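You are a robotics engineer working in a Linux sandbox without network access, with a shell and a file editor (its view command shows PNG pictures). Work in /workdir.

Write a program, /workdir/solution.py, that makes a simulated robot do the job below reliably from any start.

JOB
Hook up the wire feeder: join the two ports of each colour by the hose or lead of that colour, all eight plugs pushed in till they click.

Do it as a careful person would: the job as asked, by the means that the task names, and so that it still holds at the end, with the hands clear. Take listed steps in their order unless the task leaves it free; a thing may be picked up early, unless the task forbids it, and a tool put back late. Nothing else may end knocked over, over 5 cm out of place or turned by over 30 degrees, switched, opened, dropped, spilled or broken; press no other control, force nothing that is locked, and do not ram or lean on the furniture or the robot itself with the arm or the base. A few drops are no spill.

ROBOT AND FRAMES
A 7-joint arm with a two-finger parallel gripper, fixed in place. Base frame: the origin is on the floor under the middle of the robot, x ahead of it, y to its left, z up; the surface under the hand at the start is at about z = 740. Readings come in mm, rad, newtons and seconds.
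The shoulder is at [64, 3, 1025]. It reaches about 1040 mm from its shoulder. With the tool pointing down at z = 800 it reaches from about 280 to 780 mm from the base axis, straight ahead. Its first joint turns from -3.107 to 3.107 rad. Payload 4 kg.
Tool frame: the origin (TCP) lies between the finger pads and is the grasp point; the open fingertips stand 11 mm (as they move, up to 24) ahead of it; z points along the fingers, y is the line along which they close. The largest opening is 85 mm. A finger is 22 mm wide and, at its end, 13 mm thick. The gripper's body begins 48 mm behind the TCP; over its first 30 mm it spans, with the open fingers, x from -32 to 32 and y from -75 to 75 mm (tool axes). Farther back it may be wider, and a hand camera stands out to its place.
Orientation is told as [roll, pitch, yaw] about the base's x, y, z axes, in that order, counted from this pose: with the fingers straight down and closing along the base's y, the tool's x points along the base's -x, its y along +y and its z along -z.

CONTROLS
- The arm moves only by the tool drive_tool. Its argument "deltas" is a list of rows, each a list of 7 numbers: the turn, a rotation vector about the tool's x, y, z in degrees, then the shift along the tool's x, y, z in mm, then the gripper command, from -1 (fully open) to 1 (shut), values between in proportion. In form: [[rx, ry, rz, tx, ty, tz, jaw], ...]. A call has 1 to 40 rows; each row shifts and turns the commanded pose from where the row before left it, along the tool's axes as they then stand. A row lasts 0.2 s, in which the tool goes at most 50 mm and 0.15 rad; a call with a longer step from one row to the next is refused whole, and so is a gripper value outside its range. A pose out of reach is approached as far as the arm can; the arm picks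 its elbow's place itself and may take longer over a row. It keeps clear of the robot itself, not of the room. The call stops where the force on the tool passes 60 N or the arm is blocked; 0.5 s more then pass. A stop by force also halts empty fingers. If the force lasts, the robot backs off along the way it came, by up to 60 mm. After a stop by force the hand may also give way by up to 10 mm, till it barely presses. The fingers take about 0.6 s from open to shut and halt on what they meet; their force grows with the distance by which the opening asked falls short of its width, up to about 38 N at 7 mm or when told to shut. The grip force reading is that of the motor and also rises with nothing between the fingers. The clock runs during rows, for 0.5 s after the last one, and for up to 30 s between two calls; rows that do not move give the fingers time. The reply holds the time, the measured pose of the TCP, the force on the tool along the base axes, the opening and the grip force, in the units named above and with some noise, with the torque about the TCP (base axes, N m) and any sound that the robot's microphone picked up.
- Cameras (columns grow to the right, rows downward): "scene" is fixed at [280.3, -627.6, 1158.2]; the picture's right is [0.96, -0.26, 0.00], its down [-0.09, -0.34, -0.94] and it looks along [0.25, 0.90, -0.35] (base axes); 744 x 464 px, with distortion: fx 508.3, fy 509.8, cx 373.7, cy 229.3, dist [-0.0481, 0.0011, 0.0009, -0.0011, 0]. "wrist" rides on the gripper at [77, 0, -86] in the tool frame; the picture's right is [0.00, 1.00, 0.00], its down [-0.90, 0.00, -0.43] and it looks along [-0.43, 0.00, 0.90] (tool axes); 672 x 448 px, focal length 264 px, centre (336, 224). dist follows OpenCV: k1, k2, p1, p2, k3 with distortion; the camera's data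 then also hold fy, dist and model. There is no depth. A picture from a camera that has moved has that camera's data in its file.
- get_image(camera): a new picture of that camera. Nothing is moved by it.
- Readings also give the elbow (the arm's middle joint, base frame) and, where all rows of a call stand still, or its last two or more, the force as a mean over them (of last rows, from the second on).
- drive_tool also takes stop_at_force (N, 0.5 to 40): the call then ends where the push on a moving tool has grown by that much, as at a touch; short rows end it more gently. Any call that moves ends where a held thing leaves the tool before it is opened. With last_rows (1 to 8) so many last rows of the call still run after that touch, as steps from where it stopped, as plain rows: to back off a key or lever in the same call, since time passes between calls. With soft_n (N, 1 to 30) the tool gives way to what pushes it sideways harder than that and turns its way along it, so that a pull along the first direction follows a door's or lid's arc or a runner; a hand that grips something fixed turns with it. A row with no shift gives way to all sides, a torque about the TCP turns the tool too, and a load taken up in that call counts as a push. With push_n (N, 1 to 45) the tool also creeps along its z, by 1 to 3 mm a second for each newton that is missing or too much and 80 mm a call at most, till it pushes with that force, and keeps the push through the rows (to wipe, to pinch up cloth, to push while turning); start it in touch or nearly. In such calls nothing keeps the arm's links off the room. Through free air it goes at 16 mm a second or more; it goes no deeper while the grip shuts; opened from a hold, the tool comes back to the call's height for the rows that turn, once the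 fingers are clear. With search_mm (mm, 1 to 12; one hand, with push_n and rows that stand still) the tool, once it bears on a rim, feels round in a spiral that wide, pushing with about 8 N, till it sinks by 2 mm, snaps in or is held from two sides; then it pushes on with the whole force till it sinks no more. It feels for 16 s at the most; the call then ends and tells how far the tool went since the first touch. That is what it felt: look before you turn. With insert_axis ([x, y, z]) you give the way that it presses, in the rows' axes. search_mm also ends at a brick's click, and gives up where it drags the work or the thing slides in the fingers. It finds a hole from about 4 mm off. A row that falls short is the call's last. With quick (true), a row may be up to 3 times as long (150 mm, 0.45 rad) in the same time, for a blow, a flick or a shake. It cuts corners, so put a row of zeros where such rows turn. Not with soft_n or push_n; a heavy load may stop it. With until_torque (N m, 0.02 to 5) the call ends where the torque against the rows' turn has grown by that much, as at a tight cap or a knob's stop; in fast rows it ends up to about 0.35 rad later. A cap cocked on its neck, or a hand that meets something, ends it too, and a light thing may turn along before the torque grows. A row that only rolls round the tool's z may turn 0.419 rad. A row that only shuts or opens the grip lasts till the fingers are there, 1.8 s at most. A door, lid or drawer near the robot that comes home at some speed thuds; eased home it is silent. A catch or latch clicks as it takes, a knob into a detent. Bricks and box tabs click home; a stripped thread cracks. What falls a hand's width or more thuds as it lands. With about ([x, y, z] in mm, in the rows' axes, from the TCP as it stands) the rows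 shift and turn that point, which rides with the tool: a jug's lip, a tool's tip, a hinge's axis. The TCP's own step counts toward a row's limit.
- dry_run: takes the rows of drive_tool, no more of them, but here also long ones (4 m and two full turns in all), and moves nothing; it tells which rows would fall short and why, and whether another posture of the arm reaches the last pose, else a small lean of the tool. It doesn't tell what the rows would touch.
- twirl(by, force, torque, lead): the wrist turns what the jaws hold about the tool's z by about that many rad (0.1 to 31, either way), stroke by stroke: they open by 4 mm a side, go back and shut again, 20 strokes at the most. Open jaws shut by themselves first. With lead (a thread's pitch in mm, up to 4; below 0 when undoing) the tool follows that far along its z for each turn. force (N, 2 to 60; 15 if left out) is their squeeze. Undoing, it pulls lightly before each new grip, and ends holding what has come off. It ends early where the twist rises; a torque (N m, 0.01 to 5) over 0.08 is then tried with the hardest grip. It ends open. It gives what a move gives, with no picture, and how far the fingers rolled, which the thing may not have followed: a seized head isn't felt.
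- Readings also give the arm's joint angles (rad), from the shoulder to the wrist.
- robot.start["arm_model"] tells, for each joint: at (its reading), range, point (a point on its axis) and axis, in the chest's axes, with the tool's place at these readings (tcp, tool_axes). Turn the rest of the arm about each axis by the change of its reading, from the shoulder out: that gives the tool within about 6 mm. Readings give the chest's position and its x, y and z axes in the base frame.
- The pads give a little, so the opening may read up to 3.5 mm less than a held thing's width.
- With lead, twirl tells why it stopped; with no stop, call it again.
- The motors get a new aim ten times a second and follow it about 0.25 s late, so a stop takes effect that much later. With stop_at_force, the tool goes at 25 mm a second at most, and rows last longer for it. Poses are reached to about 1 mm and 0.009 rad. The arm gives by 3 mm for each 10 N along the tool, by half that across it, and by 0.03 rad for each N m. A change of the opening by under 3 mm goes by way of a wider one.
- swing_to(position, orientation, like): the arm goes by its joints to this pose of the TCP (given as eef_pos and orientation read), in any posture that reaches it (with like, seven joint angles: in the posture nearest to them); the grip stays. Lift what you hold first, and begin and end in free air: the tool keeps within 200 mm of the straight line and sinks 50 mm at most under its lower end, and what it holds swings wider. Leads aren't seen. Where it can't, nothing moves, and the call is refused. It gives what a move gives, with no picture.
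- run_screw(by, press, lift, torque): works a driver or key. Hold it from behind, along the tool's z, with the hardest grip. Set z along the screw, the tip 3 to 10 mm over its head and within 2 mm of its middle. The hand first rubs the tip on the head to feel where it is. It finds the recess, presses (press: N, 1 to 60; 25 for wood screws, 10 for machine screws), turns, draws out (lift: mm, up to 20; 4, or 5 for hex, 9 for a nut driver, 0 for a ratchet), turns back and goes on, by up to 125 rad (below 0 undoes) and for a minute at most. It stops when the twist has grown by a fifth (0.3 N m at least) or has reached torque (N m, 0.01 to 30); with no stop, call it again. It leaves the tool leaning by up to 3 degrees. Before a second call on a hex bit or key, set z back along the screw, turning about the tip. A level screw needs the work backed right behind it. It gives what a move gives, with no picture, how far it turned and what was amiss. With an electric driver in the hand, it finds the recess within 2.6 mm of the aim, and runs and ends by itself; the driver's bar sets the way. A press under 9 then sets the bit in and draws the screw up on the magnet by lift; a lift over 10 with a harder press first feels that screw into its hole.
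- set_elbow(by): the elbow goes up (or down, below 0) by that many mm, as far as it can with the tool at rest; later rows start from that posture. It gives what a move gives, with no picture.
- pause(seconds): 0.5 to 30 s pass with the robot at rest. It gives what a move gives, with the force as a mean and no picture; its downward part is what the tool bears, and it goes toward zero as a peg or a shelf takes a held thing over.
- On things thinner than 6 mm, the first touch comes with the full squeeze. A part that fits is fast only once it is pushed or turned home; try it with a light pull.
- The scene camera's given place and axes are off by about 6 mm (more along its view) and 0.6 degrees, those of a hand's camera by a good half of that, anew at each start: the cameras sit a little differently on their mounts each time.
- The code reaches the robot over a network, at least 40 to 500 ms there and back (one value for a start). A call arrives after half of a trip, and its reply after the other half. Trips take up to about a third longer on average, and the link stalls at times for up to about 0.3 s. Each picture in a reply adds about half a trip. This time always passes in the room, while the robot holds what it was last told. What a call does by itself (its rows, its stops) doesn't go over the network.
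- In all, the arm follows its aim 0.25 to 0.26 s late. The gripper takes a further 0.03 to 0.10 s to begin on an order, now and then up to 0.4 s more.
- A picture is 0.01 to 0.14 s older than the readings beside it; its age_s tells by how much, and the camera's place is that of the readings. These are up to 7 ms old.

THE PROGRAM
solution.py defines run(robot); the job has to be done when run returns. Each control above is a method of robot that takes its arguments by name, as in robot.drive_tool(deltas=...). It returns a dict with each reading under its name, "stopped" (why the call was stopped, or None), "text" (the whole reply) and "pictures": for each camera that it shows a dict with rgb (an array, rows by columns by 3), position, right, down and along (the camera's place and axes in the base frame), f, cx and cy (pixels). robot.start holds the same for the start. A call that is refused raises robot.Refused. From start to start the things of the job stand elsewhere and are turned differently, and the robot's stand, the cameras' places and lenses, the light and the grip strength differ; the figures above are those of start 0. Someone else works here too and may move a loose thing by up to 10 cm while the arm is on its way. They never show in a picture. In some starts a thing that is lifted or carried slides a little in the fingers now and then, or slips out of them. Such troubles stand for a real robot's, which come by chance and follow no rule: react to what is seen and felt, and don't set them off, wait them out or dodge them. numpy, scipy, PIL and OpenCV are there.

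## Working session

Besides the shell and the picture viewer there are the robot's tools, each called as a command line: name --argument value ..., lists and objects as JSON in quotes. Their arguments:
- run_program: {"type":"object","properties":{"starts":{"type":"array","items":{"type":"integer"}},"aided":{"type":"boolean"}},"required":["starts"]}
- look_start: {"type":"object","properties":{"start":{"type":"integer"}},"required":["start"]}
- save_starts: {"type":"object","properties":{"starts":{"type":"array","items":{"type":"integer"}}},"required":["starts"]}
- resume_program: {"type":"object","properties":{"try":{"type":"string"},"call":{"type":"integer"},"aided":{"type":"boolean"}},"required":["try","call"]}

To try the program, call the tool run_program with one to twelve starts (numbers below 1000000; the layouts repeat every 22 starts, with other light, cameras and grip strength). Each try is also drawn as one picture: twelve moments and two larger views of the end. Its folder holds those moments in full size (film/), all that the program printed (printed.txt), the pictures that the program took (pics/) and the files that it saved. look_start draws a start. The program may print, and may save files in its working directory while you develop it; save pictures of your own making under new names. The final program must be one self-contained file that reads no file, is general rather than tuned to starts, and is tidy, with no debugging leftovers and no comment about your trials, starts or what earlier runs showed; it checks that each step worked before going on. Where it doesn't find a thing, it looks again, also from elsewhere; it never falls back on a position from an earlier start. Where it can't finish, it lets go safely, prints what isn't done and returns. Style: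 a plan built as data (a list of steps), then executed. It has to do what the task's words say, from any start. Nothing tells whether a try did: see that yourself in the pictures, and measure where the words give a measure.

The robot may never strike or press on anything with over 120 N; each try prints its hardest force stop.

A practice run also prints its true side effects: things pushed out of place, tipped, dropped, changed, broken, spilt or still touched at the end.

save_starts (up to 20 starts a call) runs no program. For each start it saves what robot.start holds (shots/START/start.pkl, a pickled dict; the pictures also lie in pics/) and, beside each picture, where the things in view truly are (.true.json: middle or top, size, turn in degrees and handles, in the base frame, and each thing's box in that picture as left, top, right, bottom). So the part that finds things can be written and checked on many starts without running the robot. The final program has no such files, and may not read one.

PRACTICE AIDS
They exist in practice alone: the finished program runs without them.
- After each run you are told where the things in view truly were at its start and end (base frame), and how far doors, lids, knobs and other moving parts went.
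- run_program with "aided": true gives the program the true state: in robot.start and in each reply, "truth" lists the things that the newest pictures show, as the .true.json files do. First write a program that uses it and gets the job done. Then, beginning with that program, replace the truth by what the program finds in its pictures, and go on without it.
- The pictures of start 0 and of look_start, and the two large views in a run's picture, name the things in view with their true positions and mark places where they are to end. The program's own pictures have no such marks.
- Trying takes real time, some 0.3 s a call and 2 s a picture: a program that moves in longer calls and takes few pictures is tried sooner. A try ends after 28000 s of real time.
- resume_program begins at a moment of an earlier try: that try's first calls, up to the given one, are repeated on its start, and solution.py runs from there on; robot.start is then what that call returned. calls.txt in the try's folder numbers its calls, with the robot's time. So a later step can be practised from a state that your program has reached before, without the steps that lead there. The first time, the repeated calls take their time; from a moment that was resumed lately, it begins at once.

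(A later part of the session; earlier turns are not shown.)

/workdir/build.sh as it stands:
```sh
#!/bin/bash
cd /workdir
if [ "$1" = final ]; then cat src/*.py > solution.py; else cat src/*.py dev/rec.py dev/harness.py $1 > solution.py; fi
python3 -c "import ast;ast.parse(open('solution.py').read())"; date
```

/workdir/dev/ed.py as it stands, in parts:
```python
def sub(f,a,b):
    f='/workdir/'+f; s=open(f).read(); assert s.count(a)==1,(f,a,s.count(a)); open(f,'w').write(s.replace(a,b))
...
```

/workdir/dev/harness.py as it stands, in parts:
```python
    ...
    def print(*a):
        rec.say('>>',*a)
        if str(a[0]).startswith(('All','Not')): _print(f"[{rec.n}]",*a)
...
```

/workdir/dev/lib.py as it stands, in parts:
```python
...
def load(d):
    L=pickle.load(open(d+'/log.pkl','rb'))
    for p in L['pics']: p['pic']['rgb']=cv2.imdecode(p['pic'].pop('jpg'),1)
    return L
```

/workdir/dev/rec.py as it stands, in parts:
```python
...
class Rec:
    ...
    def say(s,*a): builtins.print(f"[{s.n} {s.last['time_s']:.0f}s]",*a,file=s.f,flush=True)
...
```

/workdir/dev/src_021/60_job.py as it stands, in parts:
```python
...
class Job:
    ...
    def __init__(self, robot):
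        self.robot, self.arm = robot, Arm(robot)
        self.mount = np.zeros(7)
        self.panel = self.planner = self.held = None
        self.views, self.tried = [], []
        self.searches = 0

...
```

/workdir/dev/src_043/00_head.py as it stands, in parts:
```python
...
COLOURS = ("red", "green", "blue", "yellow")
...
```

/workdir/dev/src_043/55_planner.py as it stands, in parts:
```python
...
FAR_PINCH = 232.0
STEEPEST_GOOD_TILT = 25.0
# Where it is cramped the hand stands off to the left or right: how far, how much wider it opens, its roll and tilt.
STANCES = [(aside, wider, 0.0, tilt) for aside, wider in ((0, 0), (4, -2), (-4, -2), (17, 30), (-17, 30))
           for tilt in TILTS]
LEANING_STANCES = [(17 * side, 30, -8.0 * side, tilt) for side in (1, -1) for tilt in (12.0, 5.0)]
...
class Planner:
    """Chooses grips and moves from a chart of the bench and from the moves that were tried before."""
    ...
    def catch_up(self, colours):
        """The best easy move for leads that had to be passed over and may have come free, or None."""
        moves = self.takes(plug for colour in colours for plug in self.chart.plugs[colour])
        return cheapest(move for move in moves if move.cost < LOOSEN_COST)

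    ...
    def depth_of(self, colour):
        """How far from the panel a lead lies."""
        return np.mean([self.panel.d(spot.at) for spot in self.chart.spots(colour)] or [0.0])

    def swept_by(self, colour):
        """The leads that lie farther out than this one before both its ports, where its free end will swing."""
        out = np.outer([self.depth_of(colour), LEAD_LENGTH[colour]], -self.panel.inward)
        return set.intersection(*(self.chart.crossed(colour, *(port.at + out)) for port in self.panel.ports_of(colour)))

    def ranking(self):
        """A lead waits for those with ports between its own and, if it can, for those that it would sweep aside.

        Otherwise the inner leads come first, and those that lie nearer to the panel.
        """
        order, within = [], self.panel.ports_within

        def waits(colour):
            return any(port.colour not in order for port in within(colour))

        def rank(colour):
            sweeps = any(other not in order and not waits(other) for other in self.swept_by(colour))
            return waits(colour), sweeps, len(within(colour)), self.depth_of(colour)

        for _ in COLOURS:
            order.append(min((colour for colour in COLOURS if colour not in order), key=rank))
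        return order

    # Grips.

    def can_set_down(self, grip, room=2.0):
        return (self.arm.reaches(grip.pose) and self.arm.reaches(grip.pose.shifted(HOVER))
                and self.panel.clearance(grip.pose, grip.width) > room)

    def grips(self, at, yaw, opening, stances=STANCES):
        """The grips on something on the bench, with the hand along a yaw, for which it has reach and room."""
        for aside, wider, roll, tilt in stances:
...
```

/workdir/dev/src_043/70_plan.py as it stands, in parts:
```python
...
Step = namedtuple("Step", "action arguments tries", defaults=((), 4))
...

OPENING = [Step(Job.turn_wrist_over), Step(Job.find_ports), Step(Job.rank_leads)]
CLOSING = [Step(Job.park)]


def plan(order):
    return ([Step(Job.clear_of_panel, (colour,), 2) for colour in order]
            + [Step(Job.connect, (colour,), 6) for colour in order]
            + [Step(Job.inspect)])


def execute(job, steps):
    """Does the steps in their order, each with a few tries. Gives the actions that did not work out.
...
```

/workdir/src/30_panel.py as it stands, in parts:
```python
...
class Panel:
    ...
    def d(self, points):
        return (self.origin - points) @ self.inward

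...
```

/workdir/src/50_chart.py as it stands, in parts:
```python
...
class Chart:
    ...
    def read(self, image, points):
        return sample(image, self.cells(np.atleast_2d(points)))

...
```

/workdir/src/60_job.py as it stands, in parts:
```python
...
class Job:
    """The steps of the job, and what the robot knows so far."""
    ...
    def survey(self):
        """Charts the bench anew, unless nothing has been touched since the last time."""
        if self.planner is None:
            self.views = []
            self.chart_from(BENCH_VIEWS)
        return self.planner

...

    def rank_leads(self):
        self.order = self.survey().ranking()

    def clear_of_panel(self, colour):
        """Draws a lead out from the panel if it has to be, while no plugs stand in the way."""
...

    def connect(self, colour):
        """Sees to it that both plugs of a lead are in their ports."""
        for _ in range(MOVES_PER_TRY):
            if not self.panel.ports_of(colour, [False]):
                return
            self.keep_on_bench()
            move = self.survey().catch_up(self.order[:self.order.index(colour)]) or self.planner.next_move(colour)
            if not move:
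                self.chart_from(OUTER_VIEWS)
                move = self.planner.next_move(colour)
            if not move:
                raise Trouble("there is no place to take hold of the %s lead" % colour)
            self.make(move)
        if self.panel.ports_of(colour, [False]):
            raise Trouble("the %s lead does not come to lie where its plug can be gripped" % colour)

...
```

View /workdir/v/m.png

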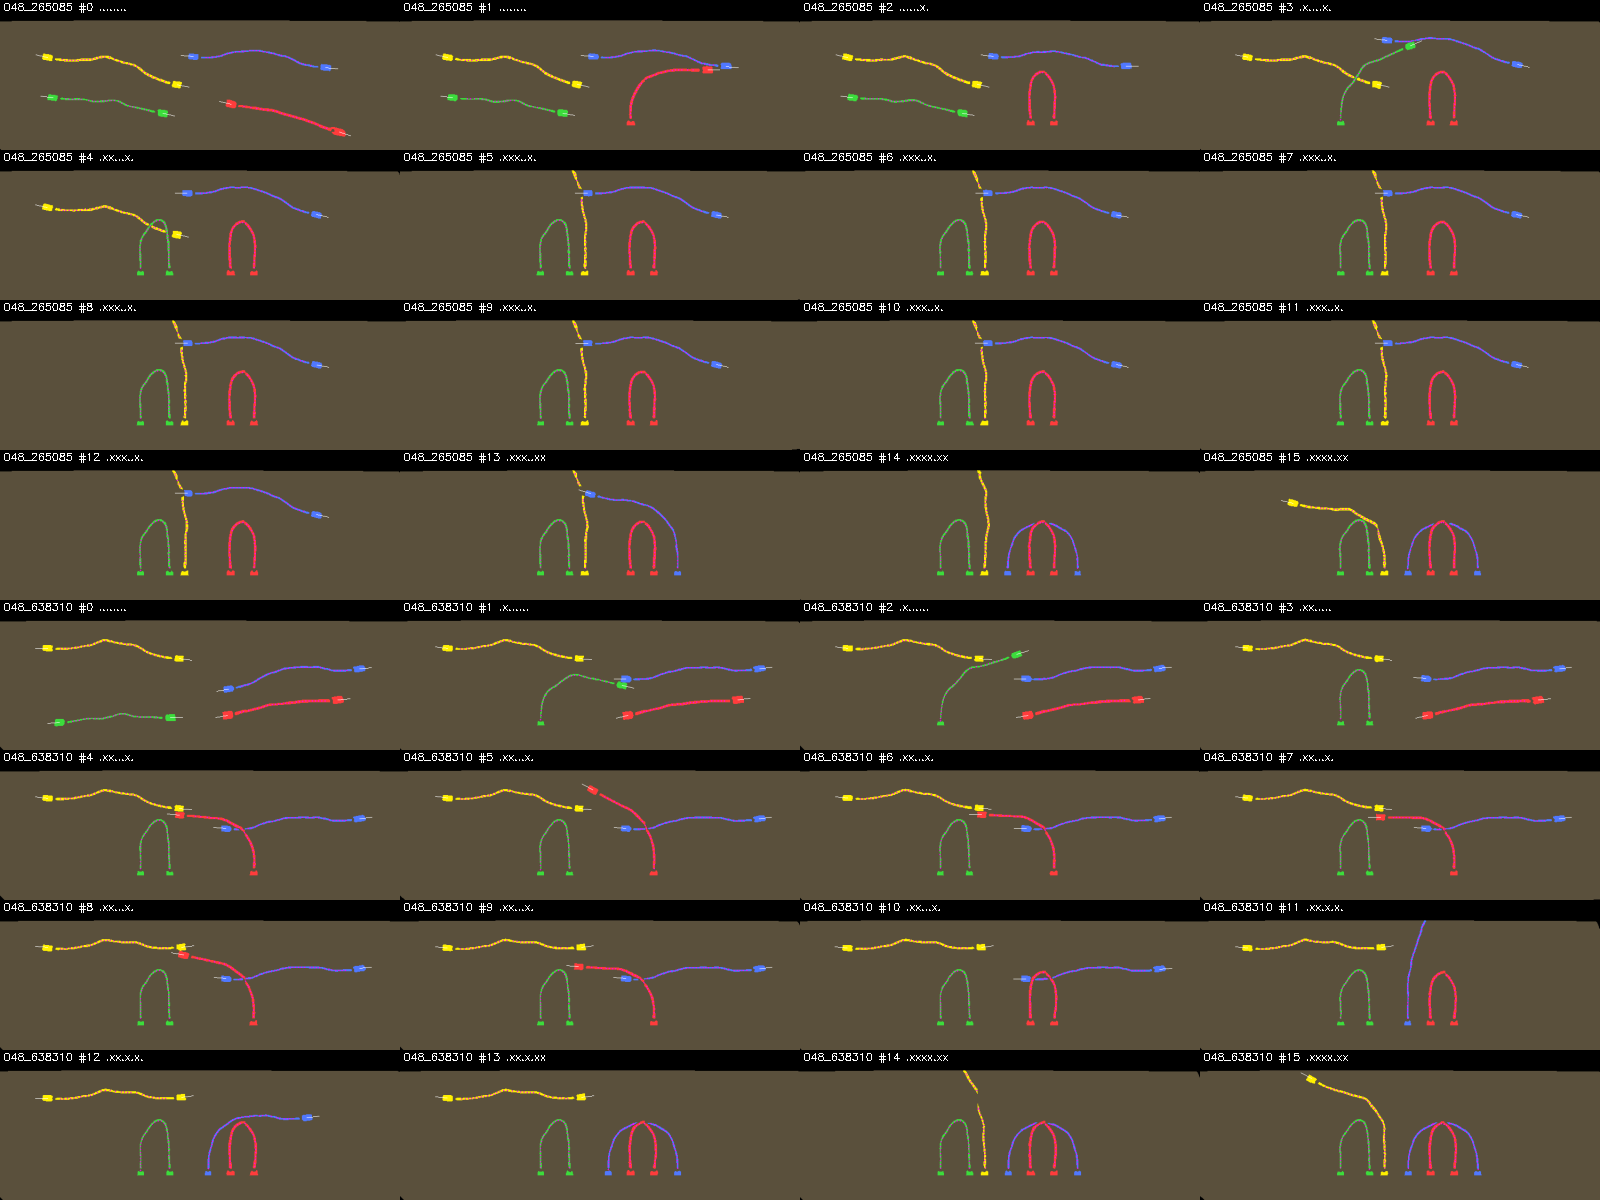

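```bash
cd /workdir && cat > dev/q24.py <<'E'
import pickle,glob,numpy as np,cv2
COL=("red","green","blue","yellow"); RGB=dict(zip(COL,[(255,60,60),(60,220,60),(80,120,255),(255,240,0)])); LEN=dict(red=320,green=320,blue=380,yellow=380)
def cells(c,col):
    im=cv2.imdecode(c['im'],1)[::-1]; m=(im==RGB[col]).all(-1); p=np.argwhere(m)[:,::-1]*1.5+[-720,-130]; return p
rows=[]
for f in sorted(glob.glob('dev/hist/*.pkl')):
    H=pickle.load(open(f,'rb')); ch=H['charts']; start=int(H['run'].split('start')[1])
    def seated(k,c):
        p=cells(ch[k],c); ps=[s for cc,s in H['ports'] if cc==c]
        if len(ch[k]['plugs'][c])==2 and all(abs(abs(q[2])-0)>25 or q[1]>40 for q in ch[k]['plugs'][c]): return []
        return [s for s in ps if len(p) and ((abs(p[:,0]-s)<14)&(p[:,1]>40)&(p[:,1]<110)).sum()>12 and ((abs(p[:,0]-s)<14)&(p[:,1]>15)&(p[:,1]<75)).sum()>5] 
    for k in range(len(ch)-1):
        for a in COL:
            if len(ch[k]['plugs'][a])==2 and not seated(k,a) and len(seated(k+1,a))==1:
                port=seated(k+1,a)[0]; ps=[s for cc,s in H['ports'] if cc==a]; side=1 if port==ps[0] else -1
                pl=sorted(ch[k]['plugs'][a],key=lambda q:side*q[0]); push=side*(port-pl[0][0])
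                for b in COL:
                    if b!=a and len(ch[k]['plugs'][b])==2 and not seated(k,b):
                        p=cells(ch[k],b); i0,i1=ch[k]['inland'][b],ch[k+1]['inland'][b]; i1=-1 if i1 is None else i1
                        own=cells(ch[k],a); 
                        q=p[(side*(p[:,0]-port)>-30)&(p[:,1]>150)]
                        r=np.hypot(q[:,0]-port,q[:,1]-21).min()-LEN[a] if len(q) else 999
                        rows.append((r,H['run'][:3],start,start%22,k,a,b,round(i0),round(i1),round(push),round(pl[1][1])))
rows.sort()
print(len(rows),sum(r[0]<40 for r in rows))
for r in rows:
    if (r[0]<40 and r[7]<75) or (r[8]<r[7]-10 and r[8]<70): print('%4d'%r[0],*r[1:],'<<<' if r[8]<r[7]-10 else '')
E
python3 dev/q24.py
```

```text
395 197
-217 046 531864 14 2 yellow green 108 4 212 26 <<<
-216 047 41132 14 2 yellow green 108 12 213 26 <<<
-208 043 242227 7 4 yellow blue 68 68 -33 195 
-201 047 336741 9 8 blue yellow 63 63 -32 220 
-201 041 232307 9 10 blue yellow 64 66 -22 219 
-189 046 143471 9 4 red blue 70 70 246 95 
-185 047 943590 10 7 blue yellow 64 64 57 173 
-185 047 390600 12 7 yellow green 64 66 239 112 
-185 043 241328 10 6 blue yellow 64 63 57 172 
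-184 046 309506 10 8 blue yellow 64 64 56 174 
-184 041 232307 9 8 red blue 66 68 -167 34 
-183 043 288964 16 4 blue yellow 18 18 44 254 
-183 041 264722 18 4 green yellow 56 12 23 62 <<<
-182 046 347662 18 4 green yellow 56 56 7 56 
-182 048 234030 16 4 blue yellow 18 18 44 254 
-180 040 405 9 0 green yellow 74 74 260 43 
-180 041 232307 9 0 green yellow 74 74 261 42 
-180 046 143471 9 0 green yellow 74 74 261 44 
-178 047 336741 9 0 green yellow 74 74 260 43 
-178 047 336741 9 6 red blue 70 70 -8 79 
-177 040 401 5 0 green yellow 54 56 29 28 
-176 041 4757 5 0 green yellow 54 58 28 27 
-175 047 219499 5 0 green yellow 54 51 28 28 
-175 048 265085 7 4 yellow blue 45 46 -31 195 
-173 041 405164 12 2 red green 64 64 114 103 
-164 040 405 9 5 red blue 66 56 -58 18 
-146 047 390600 12 1 red green 64 64 115 36 
-142 040 407 11 3 green yellow 94 69 42 21 <<<
-141 040 405 9 7 blue yellow 74 33 193 186 <<<
-139 040 398 2 0 green yellow 52 52 230 26 
-138 048 638310 2 0 green yellow 52 54 229 26 
-138 043 304174 2 0 green yellow 52 52 230 26 
-137 047 162886 20 0 green red 94 2 131 163 <<<
-137 048 234030 16 2 red blue 34 34 50 76 
-136 041 105921 13 2 green yellow 64 69 46 87 
-135 046 616195 19 0 red blue 10 10 47 83 
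-135 041 643550 6 3 red blue 60 58 153 100 
-135 040 405 9 5 red yellow 74 72 -58 18 
-134 048 910806 6 3 red blue 60 60 154 99 
-134 046 95772 6 3 red blue 58 60 157 100 
-134 047 45713 19 0 red blue 9 9 48 85 
-134 043 264129 19 0 red blue 10 10 48 83 
-134 040 415 19 0 red blue 9 9 47 84 
-129 041 232307 9 8 red yellow 64 66 -167 34 
-128 043 241328 10 0 green yellow 64 63 14 55 
-128 047 336741 9 6 red yellow 63 63 -8 79 
-128 046 309506 10 0 green yellow 66 66 13 54 
-128 047 943590 10 0 green yellow 64 66 12 56 
-125 041 563705 21 4 green yellow 62 62 -47 67 
-125 047 336115 21 2 green yellow 62 62 46 25 
-124 040 417 21 5 green yellow 63 63 25 29 
-120 048 234030 16 2 red yellow 18 18 50 76 
-118 043 454410 0 2 green yellow 52 51 81 97 
-118 047 143770 0 2 green yellow 52 51 82 96 
-112 046 143471 9 4 red yellow 74 75 246 95 
-110 043 288964 16 2 red blue 34 34 184 53 
-106 043 297448 8 3 green blue 33 33 46 161 
-105 046 537643 7 2 green blue 87 50 250 38 <<<
-105 047 115706 8 3 green blue 32 32 45 162 
-105 040 403 7 2 green blue 86 69 248 38 <<<
-104 048 775386 18 4 green yellow 26 26 -17 64 
-104 047 115706 8 5 yellow blue 32 32 160 29 
-103 048 265085 7 2 green blue 86 48 249 39 <<<
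-101 040 407 11 0 red blue 34 34 -19 -35 
-101 047 257609 11 0 red blue 34 33 -19 -35 
-101 043 779647 11 0 red blue 34 36 -19 -35 
-101 047 219499 5 5 yellow blue 33 30 107 139 
 -97 040 401 5 5 yellow blue 40 39 107 139 
 -97 041 4757 5 6 yellow blue 39 40 110 140 
 -97 043 288964 16 2 red yellow 16 16 184 53 
 -97 040 401 5 0 green blue 40 40 29 28 
 -97 041 4757 5 0 green blue 40 40 28 27 
 -96 041 264722 18 0 red yellow 56 56 241 53 
 -96 048 775386 18 0 red yellow 56 56 240 53 
 -96 047 219499 5 0 green blue 42 40 28 28 
 -95 047 219499 5 2 red blue 40 32 49 56 
 -95 040 401 5 2 red blue 42 40 50 56 
 -95 046 347662 18 0 red yellow 56 56 240 53 
 -92 043 288964 16 0 green yellow 16 18 22 47 
 -91 048 234030 16 0 green yellow 18 18 23 46 
 -90 046 537643 7 4 yellow blue 50 51 184 117 
 -89 046 96075 1 2 red blue 21 21 129 108 
 -89 048 712053 1 2 red blue 20 21 130 107 
 -89 041 9857 1 2 red blue 20 21 129 108 
 -89 047 143770 0 5 blue yellow 52 45 257 131 
 -89 043 454410 0 4 blue yellow 52 51 253 120 
 -88 046 173778 0 4 blue yellow 51 51 254 119 
 -87 041 4757 5 3 red blue 40 39 -221 151 
 -86 041 9857 1 4 yellow blue 20 18 233 16 
 -86 048 712053 1 4 yellow blue 21 21 232 19 
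 -85 043 779647 11 5 yellow blue 36 34 71 187 
 -83 043 297448 8 0 red blue 32 32 61 -10 
 -82 047 115706 8 0 red blue 30 32 61 -11 
 -82 047 257609 11 5 yellow blue 34 14 41 186 <<<
 -74 040 407 11 5 yellow blue 24 10 42 185 <<<
 -73 040 398 2 9 blue yellow 57 58 230 115 
 -63 043 304174 2 7 blue yellow 52 58 228 106 
 -62 040 398 2 5 red yellow 57 57 53 177 
 -56 048 638310 2 3 red yellow 52 53 230 32 
 -52 048 775386 18 6 blue yellow 26 -1 235 143 <<<
 -27 041 105921 13 0 red yellow 90 66 248 50 <<<
 -26 047 336115 21 0 red yellow 62 62 212 55 
 -25 041 563705 21 0 red yellow 62 62 212 55 
 -24 040 417 21 0 red yellow 63 63 213 56 
  10 046 143471 9 0 green blue 70 70 261 44 
  10 041 232307 9 0 green blue 70 70 261 42 
  10 047 336741 9 0 green blue 70 72 260 43 
  10 040 405 9 0 green blue 70 70 260 43 
 999 043 304174 2 0 green red 100 2 230 26 <<<
```

```bash
cd /workdir && rm -rf dev/src_047 && cp -r src dev/src_047 && cat dev/ed.py && cat dev/harness.py dev/ov.sh dev/s.sh && grep -n "order" src/*.py dev/rec.py
```

```text
def sub(f,a,b):
    f='/workdir/'+f; s=open(f).read(); assert s.count(a)==1,(f,a,s.count(a)); open(f,'w').write(s.replace(a,b))
H,A,V,P,G,C,N,J,L=['src/'+n+'.py' for n in '00_head 10_arm 20_view 30_panel 40_plug 50_chart 55_planner 60_job 70_plan'.split()]


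# development harness
_run, _print = run, print
def _sd(job, at): 
    P=job.panel; return (round(float(P.s(at))),round(float(P.d(at))),round(float(at[2]),1))
def _truth(T):
    return [Plug(t['name'].split()[0],np.array(t['centre'],float),t['yaw']+90,t['tilt']-90).changed(np.array([-5.5,0,0,0,0])) for t in T or [] if 'plug' in t['name']]
def _err(p,T):
    T=[t for t in _truth(T) if t.colour==p.colour]
    if not T: return None
    t=min(T,key=lambda t:distance(t.at,p.at)); return np.r_[(p.at-t.at)@t.axes,wrap(p.yaw-t.yaw),p.pitch-t.pitch]
def run(robot):
    global print, fit_plug, stands_proud
    np.set_printoptions(precision=1,suppress=True,linewidth=200)
    rec=Rec(robot); jobs=[]; fits=[]
    def print(*a):
        rec.say('>>',*a)
        if str(a[0]).startswith(('All','Not')): _print(f"[{rec.n}]",*a)
    init=Job.__init__
    def __init__(s,r):
        init(s,r); jobs.append(s)
        if 'RESUME' in globals(): RESUME(s)
    Job.__init__=__init__
    def wrapm(name,before=None,after=None):
        f=getattr(Job,name)
        def g(s,*a):
            if before: rec.say(name,before(s,*a))
            r=f(s,*a)
            if after: 
                t=after(s,r,*a)
                if t: rec.say(name,'->',t)
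            return r
        g.__name__=name; setattr(Job,name,g)
    _resc=Planner.rescue
    def rescue(s,c):
        m=_resc(s,c)
        if m: rec.say('>> RESCUE',c,m.action,round(m.cost),_sd(jobs[0],s.chart.brink(c)))
        return m
    Planner.rescue=rescue
    def sv(s,r,*a):
        r=s.planner.chart
        rec.chartlog=getattr(rec,'chartlog',[])+[(len(rec.pics),[p.taken for p in s.panel.ports],len(s.views))]
        return ' '.join(c[0]+str([_sd(s,p.at)[:2]+(round(wrap(p.yaw-s.panel.yaw)),) for p in r.plugs[c]]) for c in COLOURS if r.plugs[c] or s.panel.ports_of(c,[False]))
    wrapm('chart_from',after=sv)
    wrapm('plug_in',lambda s,p,port:(p.colour,_sd(s,p.at),'->',_sd(s,port.at)))
    wrapm('measure',after=lambda s,r,p:(_sd(s,r[0].at),round(r[0].pitch),'tilt',r[1].pose.tilt,'w',r[1].width,'roll',r[1].pose.roll,'perch',s.planner.plug_grip(r[0])[1]))
    wrapm('hold',after=lambda s,r,p:(s.held.at,round(s.held.pitch,1)))
    wrapm('check_grip',after=lambda s,r:(s.held.at,round(s.held.pitch,1)))
    wrapm('push_home',after=lambda s,r,p:(r,_sd(s,s.in_hand().at)))
    wrapm('press',after=lambda s,r:(r,round(s.short(),1)))
    wrapm('reseat',lambda s,p,x:(p.colour,round(x,1)))
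    wrapm('regrip',lambda s,p:(_sd(s,p.at)))
    wrapm('come_down',after=lambda s,r,p:f'{r:.1f}')
    wrapm('shift',lambda s,c,spot,g,t:(c,_sd(s,g.pose.at),round(g.pose.yaw-s.panel.yaw),g.width,'->',_sd(s,t.at),round(t.yaw-s.panel.yaw)))
    wrapm('rake',lambda s,at,p:(_sd(s,at),_sd(s,p.pose.at)))
    _sp=stands_proud
    def stands_proud(v,P,p):
        r=_sp(v,P,p); rec.say('proud',p.colour,round(r,1)); return r
    _fit=fit_plug
    def fit_plug(views,guess,spread,start=None):
        r=_fit(views,guess,spread,start); rec.say('fit',len(views),_sd(jobs[0],r[0].at),round(r[0].pitch,1),round(r[1],2),'err',_err(r[0],rec.truth))
        fits.append((len(rec.pics),len(views),tuple(guess),spread,start)); return r
    try: _run(rec)
    except Exception as e:
        import traceback; rec.say(traceback.format_exc().replace('~','').replace('^','')); _print('EXC',repr(e))
    finally:
        j=jobs[0]; P=j.panel
        rec.save(mount=j.mount,yaw=P and P.yaw,ports=P and [(p.colour,p.at) for p in P.ports],fits=fits,charts=getattr(rec,'chartlog',[]))
#!/bin/bash
for d in runs/$1_start*; do f=$d/log.txt; echo "${d#runs/} in=$(grep -c '] plug_in' $f) shift=$(grep -c '] shift' $f) rake=$(grep -c '] rake' $f) snap=$(grep -c 'snap' $f) regrip=$(grep -c '] regrip' $f) reseat=$(grep -c '] reseat' $f) thud=$(grep -c thud $f) proud=$(grep '] proud' $f | tail -8 | awk '{printf "%s ",$5}')"; grep '>>' $f | grep -v 'All eight' | cut -c1-110 | sed 's/^/      /' | head -${2:-8}; done
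#!/bin/bash
# short story of a try
grep '^\[' runs/$1/log.txt | grep -v -e ' fit ' -e come_down -e 'take ->' -e check_grip -e 'push_home -> (True' -e '] press' -e '] proud' -e ' is in$' -e 'lead: shift' -e 'lead: rake' | sed 's/chart_from -> //; s/, /,/g; s/\.[0-9]*)/)/g' | cut -c1-190 | head -${2:-60} | tail -n +${3:-1}
src/20_view.py:66:    return ndimage.map_coordinates(image, [pixels[..., 1], pixels[..., 0]], output=float, order=1, cval=0.0)
src/55_planner.py:90:    # The order of the leads.
src/55_planner.py:106:        order, within = [], self.panel.ports_within
src/55_planner.py:109:            return any(port.colour not in order for port in within(colour))
src/55_planner.py:112:            sweeps = any(other not in order and not waits(other) for other in self.swept_by(colour))
src/55_planner.py:116:            order.append(min((colour for colour in COLOURS if colour not in order), key=rank))
src/55_planner.py:117:        return order
src/60_job.py:37:        self.panel = self.planner = self.held = self.order = None
src/60_job.py:435:        self.order = self.survey().ranking()
src/60_job.py:455:            move = self.survey().catch_up(self.order[:self.order.index(colour)]) or self.planner.next_move(colour)
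src/70_plan.py:10:def plan(order):
src/70_plan.py:11:    return ([Step(Job.clear_of_panel, (colour,), 2) for colour in order]
src/70_plan.py:12:            + [Step(Job.connect, (colour,), 6) for colour in order]
src/70_plan.py:17:    """Does the steps in their order, each with a few tries. Gives the actions that did not work out.
src/70_plan.py:46:        left = left_to_do(job, execute(job, plan(job.order)))
```

```bash
cd /workdir && python3 - <<'E'
exec(open('dev/ed.py').read())
s=open(N).read(); a=s.index('    def ranking(self):'); b=s.index('    # Grips.')
open(N,'w').write(s[:a]+'''    def ranking(self, colours):
        """A lead waits for those with ports between its own and, if it can, for those that it would sweep aside.

        Otherwise the inner leads come first, then those near the bench's edge, then those nearer to the panel.
        """
        within = self.panel.ports_within

        def waits(colour):
            return any(port.colour in colours for port in within(colour))

        def rank(colour):
            sweeps = any(other in colours and not waits(other) for other in self.swept_by(colour))
            margin = self.chart.inland[self.chart.layers[colour]].min(initial=SAFE_MARGIN)
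            return waits(colour), sweeps, len(within(colour)), margin, self.depth_of(colour)

        return sorted(colours, key=rank)

'''+s[b:])
sub(N,"STEEPEST_GOOD_TILT = 25.0\n","STEEPEST_GOOD_TILT = 25.0\n# A loose lead that is nearer to the bench's edge than this may be swept off by another one.\nSAFE_MARGIN = 60.0\n")
sub(J,"""        self.panel = self.planner = self.held = self.order = None
        self.views, self.tried = [], []
""","""        self.panel = self.planner = self.held = None
        self.order, self.views, self.tried = list(COLOURS), [], []
""")
sub(J,'''    def rank_leads(self):
        self.order = self.survey().ranking()

''','')
sub(J,'''    def connect(self, colour):
        """Sees to it that both plugs of a lead are in their ports."""
''','''    def rank_leads(self, turn):
        """Orders the leads that have not had their turn yet, by how they lie now."""
        self.order[turn:] = self.survey().ranking(self.order[turn:])

    def connect(self, turn):
        """Sees to it that both plugs of the lead whose turn it is are in their ports."""
        colour = self.order[turn]
''')
sub(J,"catch_up(self.order[:self.order.index(colour)])","catch_up(self.order[:turn])")
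sub(L,'''OPENING = [Step(Job.turn_wrist_over), Step(Job.find_ports), Step(Job.rank_leads)]
CLOSING = [Step(Job.park)]


def plan(order):
    return ([Step(Job.clear_of_panel, (colour,), 2) for colour in order]
            + [Step(Job.connect, (colour,), 6) for colour in order]
            + [Step(Job.inspect)])
''','''OPENING = [Step(Job.turn_wrist_over), Step(Job.find_ports), Step(Job.survey)]
ROUND = [*(Step(Job.clear_of_panel, (colour,), 2) for colour in COLOURS),
         *(Step(action, (turn,), 6) for turn in range(len(COLOURS)) for action in (Job.rank_leads, Job.connect)),
         Step(Job.inspect)]
CLOSING = [Step(Job.park)]
''')
sub(L,"execute(job, plan(job.order))","execute(job, ROUND)")
sub('dev/harness.py',"    def sv(s,r,*a):","""    _rank=Planner.ranking
    def ranking(s,cs):
        r=_rank(s,cs); rec.say('order',[(c[0],round(float(s.chart.inland[s.chart.layers[c]].min(initial=99))),round(s.depth_of(c)),''.join(o[0] for o in s.swept_by(c))) for c in r]); return r
    Planner.ranking=ranking
    def sv(s,r,*a):""")
E
./build.sh; python3 - <<'E'
import glob,random
used={int(d.split('start')[1]) for d in glob.glob('/workdir/runs/*_start*')}
random.seed(77)
def pick(ls):
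    r=[]
    for l in ls:
        while True:
            s=random.randrange(1000,999000); s+=(l-s)%22
            if s not in used: used.add(s); r.append(s); break
    return r
print(pick([18,18,11,11,0,1,2,5,7,8,16,6]))
print(pick([3,4,9,10,12,13,14,15,17,19,20,21]))
E
```

```text
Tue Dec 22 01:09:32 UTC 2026
[838944, 266020, 342749, 207911, 253176, 203523, 863524, 986309, 121667, 307524, 500384, 585998]
[642029, 250364, 153547, 583912, 662300, 694245, 525946, 3557, 893481, 294555, 30732, 877007]
```

run_program --starts '[838944,266020,342749,207911,253176,203523,863524,986309,121667,307524,500384,585998]'

```text
start 838944: the program ran to its end; ended at 743 s after 358 calls; force stops 0; side effects: none; picture: runs/049_start838944/film.png
truly, at the start (base frame, mm): red water hose middle [627.0, 449.0, 744.0]; red hose plug middle [666.0, 607.0, 749.0], turned -12.0 degrees; red hose plug middle [597.0, 290.0, 749.0], turned 168.0 degrees; blue water hose middle [511.0, 471.0, 744.0]; blue hose plug middle [521.0, 664.0, 749.0], turned 2.0 degrees; blue hose plug middle [533.0, 279.0, 749.0], turned -178.0 degrees; green gas hose middle [575.0, -6.0, 744.0]; green hose plug middle [571.0, 157.0, 749.0], turned 3.0 degrees; green hose plug middle [588.0, -168.0, 749.0], turned -177.0 degrees; yellow control lead middle [444.0, -7.0, 744.0]; yellow plug middle [502.0, 177.0, 749.0], turned -13.0 degrees; yellow plug middle [418.0, -198.0, 749.0], turned 167.0 degrees
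truly, at the end (base frame, mm): red water hose middle [547.0, 324.0, 769.0]; red hose plug middle [637.0, 365.0, 780.0], turned -91.0 degrees; red hose plug middle [637.0, 287.0, 779.0], turned -90.0 degrees; blue water hose middle [541.0, 326.0, 765.0]; blue hose plug middle [638.0, 425.0, 780.0], turned -90.0 degrees; blue hose plug middle [638.0, 229.0, 780.0], turned -90.0 degrees; green gas hose middle [547.0, 79.0, 767.0]; green hose plug middle [637.0, 113.0, 780.0], turned -91.0 degrees; green hose plug middle [637.0, 40.0, 780.0], turned -90.0 degrees; yellow control lead middle [542.0, 65.0, 771.0]; yellow plug middle [637.0, 170.0, 780.0], turned -89.0 degrees; yellow plug middle [637.0, -40.0, 780.0], turned -91.0 degrees
[358] All eight plugs are in.

start 266020: the program ran to its end; ended at 666 s after 329 calls; force stops 0; side effects: none; picture: runs/049_start266020/film.png
truly, at the start (base frame, mm): red water hose middle [627.0, 449.0, 744.0]; red hose plug middle [666.0, 607.0, 749.0], turned -12.0 degrees; red hose plug middle [597.0, 290.0, 749.0], turned 168.0 degrees; blue water hose middle [511.0, 471.0, 744.0]; blue hose plug middle [521.0, 664.0, 749.0], turned 2.0 degrees; blue hose plug middle [533.0, 279.0, 749.0], turned -178.0 degrees; green gas hose middle [575.0, -6.0, 744.0]; green hose plug middle [571.0, 157.0, 749.0], turned 3.0 degrees; green hose plug middle [588.0, -168.0, 749.0], turned -177.0 degrees; yellow control lead middle [444.0, -7.0, 744.0]; yellow plug middle [502.0, 177.0, 749.0], turned -13.0 degrees; yellow plug middle [418.0, -198.0, 749.0], turned 167.0 degrees
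truly, at the end (base frame, mm): red water hose middle [547.0, 325.0, 769.0]; red hose plug middle [638.0, 365.0, 780.0], turned -90.0 degrees; red hose plug middle [637.0, 287.0, 779.0], turned -90.0 degrees; blue water hose middle [541.0, 327.0, 766.0]; blue hose plug middle [638.0, 425.0, 780.0], turned -90.0 degrees; blue hose plug middle [638.0, 229.0, 780.0], turned -90.0 degrees; green gas hose middle [547.0, 79.0, 768.0]; green hose plug middle [637.0, 113.0, 780.0], turned -90.0 degrees; green hose plug middle [637.0, 40.0, 780.0], turned -90.0 degrees; yellow control lead middle [542.0, 65.0, 771.0]; yellow plug middle [637.0, 170.0, 780.0], turned -89.0 degrees; yellow plug middle [637.0, -40.0, 780.0], turned -91.0 degrees
[329] All eight plugs are in.

start 342749: the program ran to its end; ended at 661 s after 332 calls; force stops 0; side effects: none; picture: runs/049_start342749/film.png
truly, at the start (base frame, mm): red water hose middle [641.0, 456.0, 744.0]; red hose plug middle [688.0, 611.0, 749.0], turned -15.0 degrees; red hose plug middle [603.0, 298.0, 749.0], turned 165.0 degrees; blue water hose middle [432.0, 347.0, 744.0]; blue hose plug middle [499.0, 529.0, 749.0], turned -15.0 degrees; blue hose plug middle [396.0, 158.0, 749.0], turned 165.0 degrees; green gas hose middle [602.0, 2.0, 744.0]; green hose plug middle [581.0, 163.0, 749.0], turned 9.0 degrees; green hose plug middle [632.0, -158.0, 749.0], turned -171.0 degrees; yellow control lead middle [467.0, 78.0, 744.0]; yellow plug middle [465.0, 271.0, 749.0], turned 6.0 degrees; yellow plug middle [502.0, -112.0, 749.0], turned -175.0 degrees
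truly, at the end (base frame, mm): red water hose middle [547.0, 324.0, 770.0]; red hose plug middle [638.0, 365.0, 780.0], turned -90.0 degrees; red hose plug middle [637.0, 286.0, 780.0], turned -89.0 degrees; blue water hose middle [541.0, 327.0, 767.0]; blue hose plug middle [638.0, 425.0, 780.0], turned -90.0 degrees; blue hose plug middle [637.0, 229.0, 780.0], turned -91.0 degrees; green gas hose middle [547.0, 79.0, 767.0]; green hose plug middle [637.0, 113.0, 780.0], turned -91.0 degrees; green hose plug middle [638.0, 40.0, 780.0], turned -90.0 degrees; yellow control lead middle [542.0, 65.0, 770.0]; yellow plug middle [637.0, 170.0, 780.0], turned -89.0 degrees; yellow plug middle [637.0, -40.0, 780.0], turned -90.0 degrees
[332] All eight plugs are in.

start 207911: the program ran to its end; ended at 856 s after 386 calls; force stops 0; side effects: none; picture: runs/049_start207911/film.png
truly, at the start (base frame, mm): red water hose middle [641.0, 456.0, 744.0]; red hose plug middle [688.0, 611.0, 749.0], turned -15.0 degrees; red hose plug middle [603.0, 298.0, 749.0], turned 165.0 degrees; blue water hose middle [432.0, 347.0, 744.0]; blue hose plug middle [499.0, 529.0, 749.0], turned -15.0 degrees; blue hose plug middle [396.0, 158.0, 749.0], turned 165.0 degrees; green gas hose middle [602.0, 2.0, 744.0]; green hose plug middle [581.0, 163.0, 749.0], turned 9.0 degrees; green hose plug middle [632.0, -158.0, 749.0], turned -171.0 degrees; yellow control lead middle [467.0, 78.0, 744.0]; yellow plug middle [465.0, 271.0, 749.0], turned 6.0 degrees; yellow plug middle [502.0, -112.0, 749.0], turned -175.0 degrees
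truly, at the end (base frame, mm): red water hose middle [547.0, 325.0, 773.0]; red hose plug middle [638.0, 365.0, 780.0], turned -90.0 degrees; red hose plug middle [638.0, 287.0, 780.0], turned -90.0 degrees; blue water hose middle [541.0, 327.0, 767.0]; blue hose plug middle [638.0, 425.0, 780.0], turned -90.0 degrees; blue hose plug middle [637.0, 229.0, 780.0], turned -91.0 degrees; green gas hose middle [547.0, 79.0, 767.0]; green hose plug middle [637.0, 113.0, 780.0], turned -91.0 degrees; green hose plug middle [637.0, 40.0, 780.0], turned -90.0 degrees; yellow control lead middle [542.0, 65.0, 771.0]; yellow plug middle [637.0, 170.0, 780.0], turned -89.0 degrees; yellow plug middle [637.0, -40.0, 780.0], turned -90.0 degrees
[386] All eight plugs are in.

start 253176: the program ran to its end; ended at 590 s after 288 calls; force stops 0; side effects: none; picture: runs/049_start253176/film.png
truly, at the start (base frame, mm): red water hose middle [627.0, 300.0, 744.0]; red hose plug middle [643.0, 461.0, 749.0], turned -1.0 degrees; red hose plug middle [585.0, 143.0, 749.0], turned 160.0 degrees; blue water hose middle [542.0, 497.0, 744.0]; blue hose plug middle [587.0, 685.0, 749.0], turned -8.0 degrees; blue hose plug middle [533.0, 304.0, 749.0], turned 177.0 degrees; green gas hose middle [515.0, 43.0, 744.0]; green hose plug middle [483.0, 203.0, 749.0], turned 13.0 degrees; green hose plug middle [556.0, -114.0, 749.0], turned -167.0 degrees; yellow control lead middle [442.0, 25.0, 744.0]; yellow plug middle [413.0, 216.0, 749.0], turned 13.0 degrees; yellow plug middle [503.0, -158.0, 749.0], turned -167.0 degrees
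truly, at the end (base frame, mm): red water hose middle [547.0, 324.0, 770.0]; red hose plug middle [638.0, 365.0, 780.0], turned -90.0 degrees; red hose plug middle [638.0, 287.0, 780.0], turned -89.0 degrees; blue water hose middle [541.0, 327.0, 766.0]; blue hose plug middle [638.0, 425.0, 780.0], turned -90.0 degrees; blue hose plug middle [637.0, 229.0, 780.0], turned -91.0 degrees; green gas hose middle [547.0, 80.0, 768.0]; green hose plug middle [637.0, 113.0, 780.0], turned -90.0 degrees; green hose plug middle [637.0, 40.0, 780.0], turned -90.0 degrees; yellow control lead middle [542.0, 65.0, 771.0]; yellow plug middle [637.0, 170.0, 780.0], turned -89.0 degrees; yellow plug middle [637.0, -40.0, 780.0], turned -91.0 degrees
[288] All eight plugs are in.

start 203523: the program ran to its end; ended at 656 s after 307 calls; force stops 0; side effects: none; picture: runs/049_start203523/film.png
truly, at the start (base frame, mm): red water hose middle [508.0, 311.0, 744.0]; red hose plug middle [546.0, 469.0, 749.0], turned -12.0 degrees; red hose plug middle [481.0, 151.0, 749.0], turned 168.0 degrees; blue water hose middle [389.0, 362.0, 744.0]; blue hose plug middle [398.0, 555.0, 749.0], turned 2.0 degrees; blue hose plug middle [413.0, 171.0, 749.0], turned -178.0 degrees; green gas hose middle [593.0, -37.0, 746.0]; green hose plug middle [551.0, 121.0, 749.0], turned 19.0 degrees; green hose plug middle [640.0, -193.0, 749.0], turned -167.0 degrees; yellow control lead middle [590.0, -94.0, 744.0]; yellow plug middle [625.0, 94.0, 749.0], turned -5.0 degrees; yellow plug middle [592.0, -286.0, 749.0], turned 176.0 degrees
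truly, at the end (base frame, mm): red water hose middle [547.0, 326.0, 774.0]; red hose plug middle [637.0, 365.0, 780.0], turned -90.0 degrees; red hose plug middle [637.0, 287.0, 780.0], turned -90.0 degrees; blue water hose middle [540.0, 329.0, 772.0]; blue hose plug middle [637.0, 425.0, 780.0], turned -90.0 degrees; blue hose plug middle [637.0, 229.0, 780.0], turned -90.0 degrees; green gas hose middle [546.0, 79.0, 773.0]; green hose plug middle [637.0, 113.0, 780.0], turned -90.0 degrees; green hose plug middle [637.0, 40.0, 780.0], turned -90.0 degrees; yellow control lead middle [543.0, 65.0, 768.0]; yellow plug middle [637.0, 171.0, 780.0], turned -90.0 degrees; yellow plug middle [637.0, -40.0, 780.0], turned -91.0 degrees
[307] All eight plugs are in.

start 863524: the program ran to its end; ended at 903 s after 378 calls; force stops 0; side effects: none; picture: runs/049_start863524/film.png
truly, at the start (base frame, mm): red water hose middle [593.0, 437.0, 744.0]; red hose plug middle [576.0, 598.0, 749.0], turned 8.0 degrees; red hose plug middle [620.0, 276.0, 749.0], turned -172.0 degrees; blue water hose middle [502.0, 466.0, 744.0]; blue hose plug middle [489.0, 659.0, 749.0], turned 9.0 degrees; blue hose plug middle [547.0, 278.0, 749.0], turned -171.0 degrees; green gas hose middle [628.0, -33.0, 744.0]; green hose plug middle [625.0, 129.0, 749.0], turned 2.0 degrees; green hose plug middle [639.0, -196.0, 749.0], turned -178.0 degrees; yellow control lead middle [430.0, -36.0, 744.0]; yellow plug middle [461.0, 155.0, 749.0], turned -5.0 degrees; yellow plug middle [430.0, -229.0, 749.0], turned 175.0 degrees
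truly, at the end (base frame, mm): red water hose middle [547.0, 326.0, 769.0]; red hose plug middle [638.0, 365.0, 780.0], turned -91.0 degrees; red hose plug middle [637.0, 287.0, 779.0], turned -89.0 degrees; blue water hose middle [541.0, 327.0, 766.0]; blue hose plug middle [638.0, 425.0, 780.0], turned -90.0 degrees; blue hose plug middle [638.0, 229.0, 780.0], turned -90.0 degrees; green gas hose middle [547.0, 79.0, 767.0]; green hose plug middle [638.0, 113.0, 780.0], turned -90.0 degrees; green hose plug middle [637.0, 40.0, 780.0], turned -90.0 degrees; yellow control lead middle [543.0, 66.0, 770.0]; yellow plug middle [638.0, 171.0, 780.0], turned -90.0 degrees; yellow plug middle [637.0, -40.0, 780.0], turned -90.0 degrees
[378] All eight plugs are in.

start 986309: the program ran to its end; ended at 661 s after 350 calls; force stops 0; side effects: none; picture: runs/049_start986309/film.png
truly, at the start (base frame, mm): red water hose middle [579.0, 393.0, 744.0]; red hose plug middle [597.0, 554.0, 749.0], turned -5.0 degrees; red hose plug middle [571.0, 230.0, 749.0], turned 175.0 degrees; blue water hose middle [424.0, 337.0, 744.0]; blue hose plug middle [478.0, 522.0, 749.0], turned -11.0 degrees; blue hose plug middle [402.0, 145.0, 749.0], turned 169.0 degrees; green gas hose middle [600.0, -13.0, 744.0]; green hose plug middle [583.0, 148.0, 749.0], turned 8.0 degrees; green hose plug middle [625.0, -174.0, 749.0], turned -172.0 degrees; yellow control lead middle [449.0, 35.0, 744.0]; yellow plug middle [514.0, 217.0, 749.0], turned -15.0 degrees; yellow plug middle [416.0, -156.0, 749.0], turned 165.0 degrees
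truly, at the end (base frame, mm): red water hose middle [547.0, 324.0, 771.0]; red hose plug middle [638.0, 365.0, 780.0], turned -90.0 degrees; red hose plug middle [638.0, 287.0, 780.0], turned -90.0 degrees; blue water hose middle [541.0, 327.0, 767.0]; blue hose plug middle [638.0, 425.0, 780.0], turned -90.0 degrees; blue hose plug middle [637.0, 229.0, 780.0], turned -91.0 degrees; green gas hose middle [547.0, 80.0, 768.0]; green hose plug middle [637.0, 113.0, 780.0], turned -90.0 degrees; green hose plug middle [637.0, 40.0, 780.0], turned -90.0 degrees; yellow control lead middle [542.0, 66.0, 771.0]; yellow plug middle [637.0, 170.0, 780.0], turned -89.0 degrees; yellow plug middle [637.0, -39.0, 780.0], turned -92.0 degrees
[350] All eight plugs are in.

start 121667: the program ran to its end; ended at 706 s after 308 calls; force stops 0; side effects: none; picture: runs/049_start121667/film.png
truly, at the start (base frame, mm): red water hose middle [572.0, 444.0, 744.0]; red hose plug middle [617.0, 600.0, 749.0], turned -14.0 degrees; red hose plug middle [536.0, 285.0, 749.0], turned 166.0 degrees; blue water hose middle [404.0, 374.0, 744.0]; blue hose plug middle [436.0, 565.0, 749.0], turned -5.0 degrees; blue hose plug middle [405.0, 181.0, 749.0], turned 175.0 degrees; green gas hose middle [537.0, -53.0, 744.0]; green hose plug middle [564.0, 107.0, 749.0], turned -8.0 degrees; green hose plug middle [519.0, -215.0, 749.0], turned 172.0 degrees; yellow control lead middle [430.0, -37.0, 744.0]; yellow plug middle [485.0, 148.0, 749.0], turned -12.0 degrees; yellow plug middle [406.0, -229.0, 749.0], turned 168.0 degrees
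truly, at the end (base frame, mm): red water hose middle [497.0, 324.0, 772.0]; red hose plug middle [588.0, 365.0, 780.0], turned -90.0 degrees; red hose plug middle [588.0, 287.0, 780.0], turned -90.0 degrees; blue water hose middle [491.0, 328.0, 767.0]; blue hose plug middle [588.0, 425.0, 780.0], turned -90.0 degrees; blue hose plug middle [587.0, 229.0, 780.0], turned -91.0 degrees; green gas hose middle [497.0, 78.0, 768.0]; green hose plug middle [587.0, 113.0, 780.0], turned -90.0 degrees; green hose plug middle [587.0, 40.0, 780.0], turned -90.0 degrees; yellow control lead middle [492.0, 65.0, 771.0]; yellow plug middle [587.0, 170.0, 780.0], turned -89.0 degrees; yellow plug middle [587.0, -40.0, 780.0], turned -91.0 degrees
[308] All eight plugs are in.

start 307524: the program ran to its end; ended at 730 s after 334 calls; force stops 0; side effects: none; picture: runs/049_start307524/film.png
truly, at the start (base frame, mm): red water hose middle [614.0, 376.0, 744.0]; red hose plug middle [664.0, 531.0, 749.0], turned -16.0 degrees; red hose plug middle [573.0, 219.0, 749.0], turned 164.0 degrees; blue water hose middle [401.0, 331.0, 744.0]; blue hose plug middle [426.0, 523.0, 749.0], turned -2.0 degrees; blue hose plug middle [410.0, 138.0, 749.0], turned 178.0 degrees; green gas hose middle [486.0, 4.0, 744.0]; green hose plug middle [491.0, 166.0, 749.0], turned 0.0 degrees; green hose plug middle [491.0, -159.0, 749.0], turned 180.0 degrees; yellow control lead middle [620.0, -15.0, 744.0]; yellow plug middle [623.0, 178.0, 749.0], turned 4.0 degrees; yellow plug middle [649.0, -206.0, 749.0], turned -176.0 degrees
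truly, at the end (base frame, mm): red water hose middle [548.0, 328.0, 771.0]; red hose plug middle [638.0, 365.0, 780.0], turned -90.0 degrees; red hose plug middle [638.0, 287.0, 780.0], turned -90.0 degrees; blue water hose middle [539.0, 327.0, 771.0]; blue hose plug middle [638.0, 425.0, 780.0], turned -89.0 degrees; blue hose plug middle [637.0, 229.0, 780.0], turned -91.0 degrees; green gas hose middle [550.0, 92.0, 772.0]; green hose plug middle [637.0, 113.0, 780.0], turned -91.0 degrees; green hose plug middle [637.0, 40.0, 780.0], turned -90.0 degrees; yellow control lead middle [542.0, 73.0, 771.0]; yellow plug middle [637.0, 170.0, 780.0], turned -89.0 degrees; yellow plug middle [637.0, -39.0, 780.0], turned -92.0 degrees
[334] All eight plugs are in.

start 500384: the program ran to its end; ended at 731 s after 303 calls; force stops 0; side effects: none; picture: runs/049_start500384/film.png
truly, at the start (base frame, mm): red water hose middle [347.0, 406.0, 744.0]; red hose plug middle [227.0, 516.0, 749.0], turned 49.0 degrees; red hose plug middle [473.0, 303.0, 749.0], turned -131.0 degrees; blue water hose middle [251.0, 271.0, 744.0]; blue hose plug middle [100.0, 391.0, 749.0], turned 57.0 degrees; blue hose plug middle [421.0, 179.0, 749.0], turned -124.0 degrees; green gas hose middle [643.0, 120.0, 744.0]; green hose plug middle [522.0, 230.0, 749.0], turned 49.0 degrees; green hose plug middle [768.0, 18.0, 749.0], turned -131.0 degrees; yellow control lead middle [446.0, 40.0, 744.0]; yellow plug middle [334.0, 197.0, 749.0], turned 40.0 degrees; yellow plug middle [583.0, -97.0, 749.0], turned -140.0 degrees
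truly, at the end (base frame, mm): red water hose middle [369.0, 334.0, 770.0]; red hose plug middle [405.0, 426.0, 780.0], turned -45.0 degrees; red hose plug middle [460.0, 371.0, 780.0], turned -44.0 degrees; blue water hose middle [363.0, 331.0, 767.0]; blue hose plug middle [362.0, 469.0, 780.0], turned -45.0 degrees; blue hose plug middle [500.0, 330.0, 780.0], turned -46.0 degrees; green gas hose middle [543.0, 160.0, 767.0]; green hose plug middle [583.0, 248.0, 780.0], turned -45.0 degrees; green hose plug middle [635.0, 196.0, 780.0], turned -45.0 degrees; yellow control lead middle [550.0, 147.0, 770.0]; yellow plug middle [542.0, 289.0, 780.0], turned -45.0 degrees; yellow plug middle [691.0, 140.0, 780.0], turned -45.0 degrees
[303] All eight plugs are in.

start 585998: the program ran to its end; ended at 586 s after 307 calls; force stops 0; side effects: none; picture: runs/049_start585998/film.png
truly, at the start (base frame, mm): red water hose middle [362.0, 264.0, 744.0]; red hose plug middle [299.0, 414.0, 749.0], turned 24.0 degrees; red hose plug middle [433.0, 118.0, 749.0], turned -156.0 degrees; blue water hose middle [212.0, 324.0, 744.0]; blue hose plug middle [89.0, 473.0, 749.0], turned 45.0 degrees; blue hose plug middle [359.0, 198.0, 749.0], turned -136.0 degrees; green gas hose middle [709.0, 124.0, 744.0]; green hose plug middle [578.0, 221.0, 749.0], turned 55.0 degrees; green hose plug middle [844.0, 35.0, 749.0], turned -125.0 degrees; yellow control lead middle [614.0, 172.0, 746.0]; yellow plug middle [451.0, 278.0, 749.0], turned 62.0 degrees; yellow plug middle [792.0, 99.0, 749.0], turned -118.0 degrees
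truly, at the end (base frame, mm): red water hose middle [369.0, 334.0, 771.0]; red hose plug middle [405.0, 426.0, 780.0], turned -45.0 degrees; red hose plug middle [460.0, 371.0, 780.0], turned -45.0 degrees; blue water hose middle [363.0, 331.0, 768.0]; blue hose plug middle [362.0, 469.0, 780.0], turned -45.0 degrees; blue hose plug middle [500.0, 330.0, 780.0], turned -46.0 degrees; green gas hose middle [542.0, 161.0, 765.0]; green hose plug middle [583.0, 248.0, 780.0], turned -46.0 degrees; green hose plug middle [635.0, 196.0, 780.0], turned -45.0 degrees; yellow control lead middle [553.0, 146.0, 765.0]; yellow plug middle [542.0, 289.0, 780.0], turned -44.0 degrees; yellow plug middle [691.0, 140.0, 780.0], turned -46.0 degrees
[307] All eight plugs are in.
```

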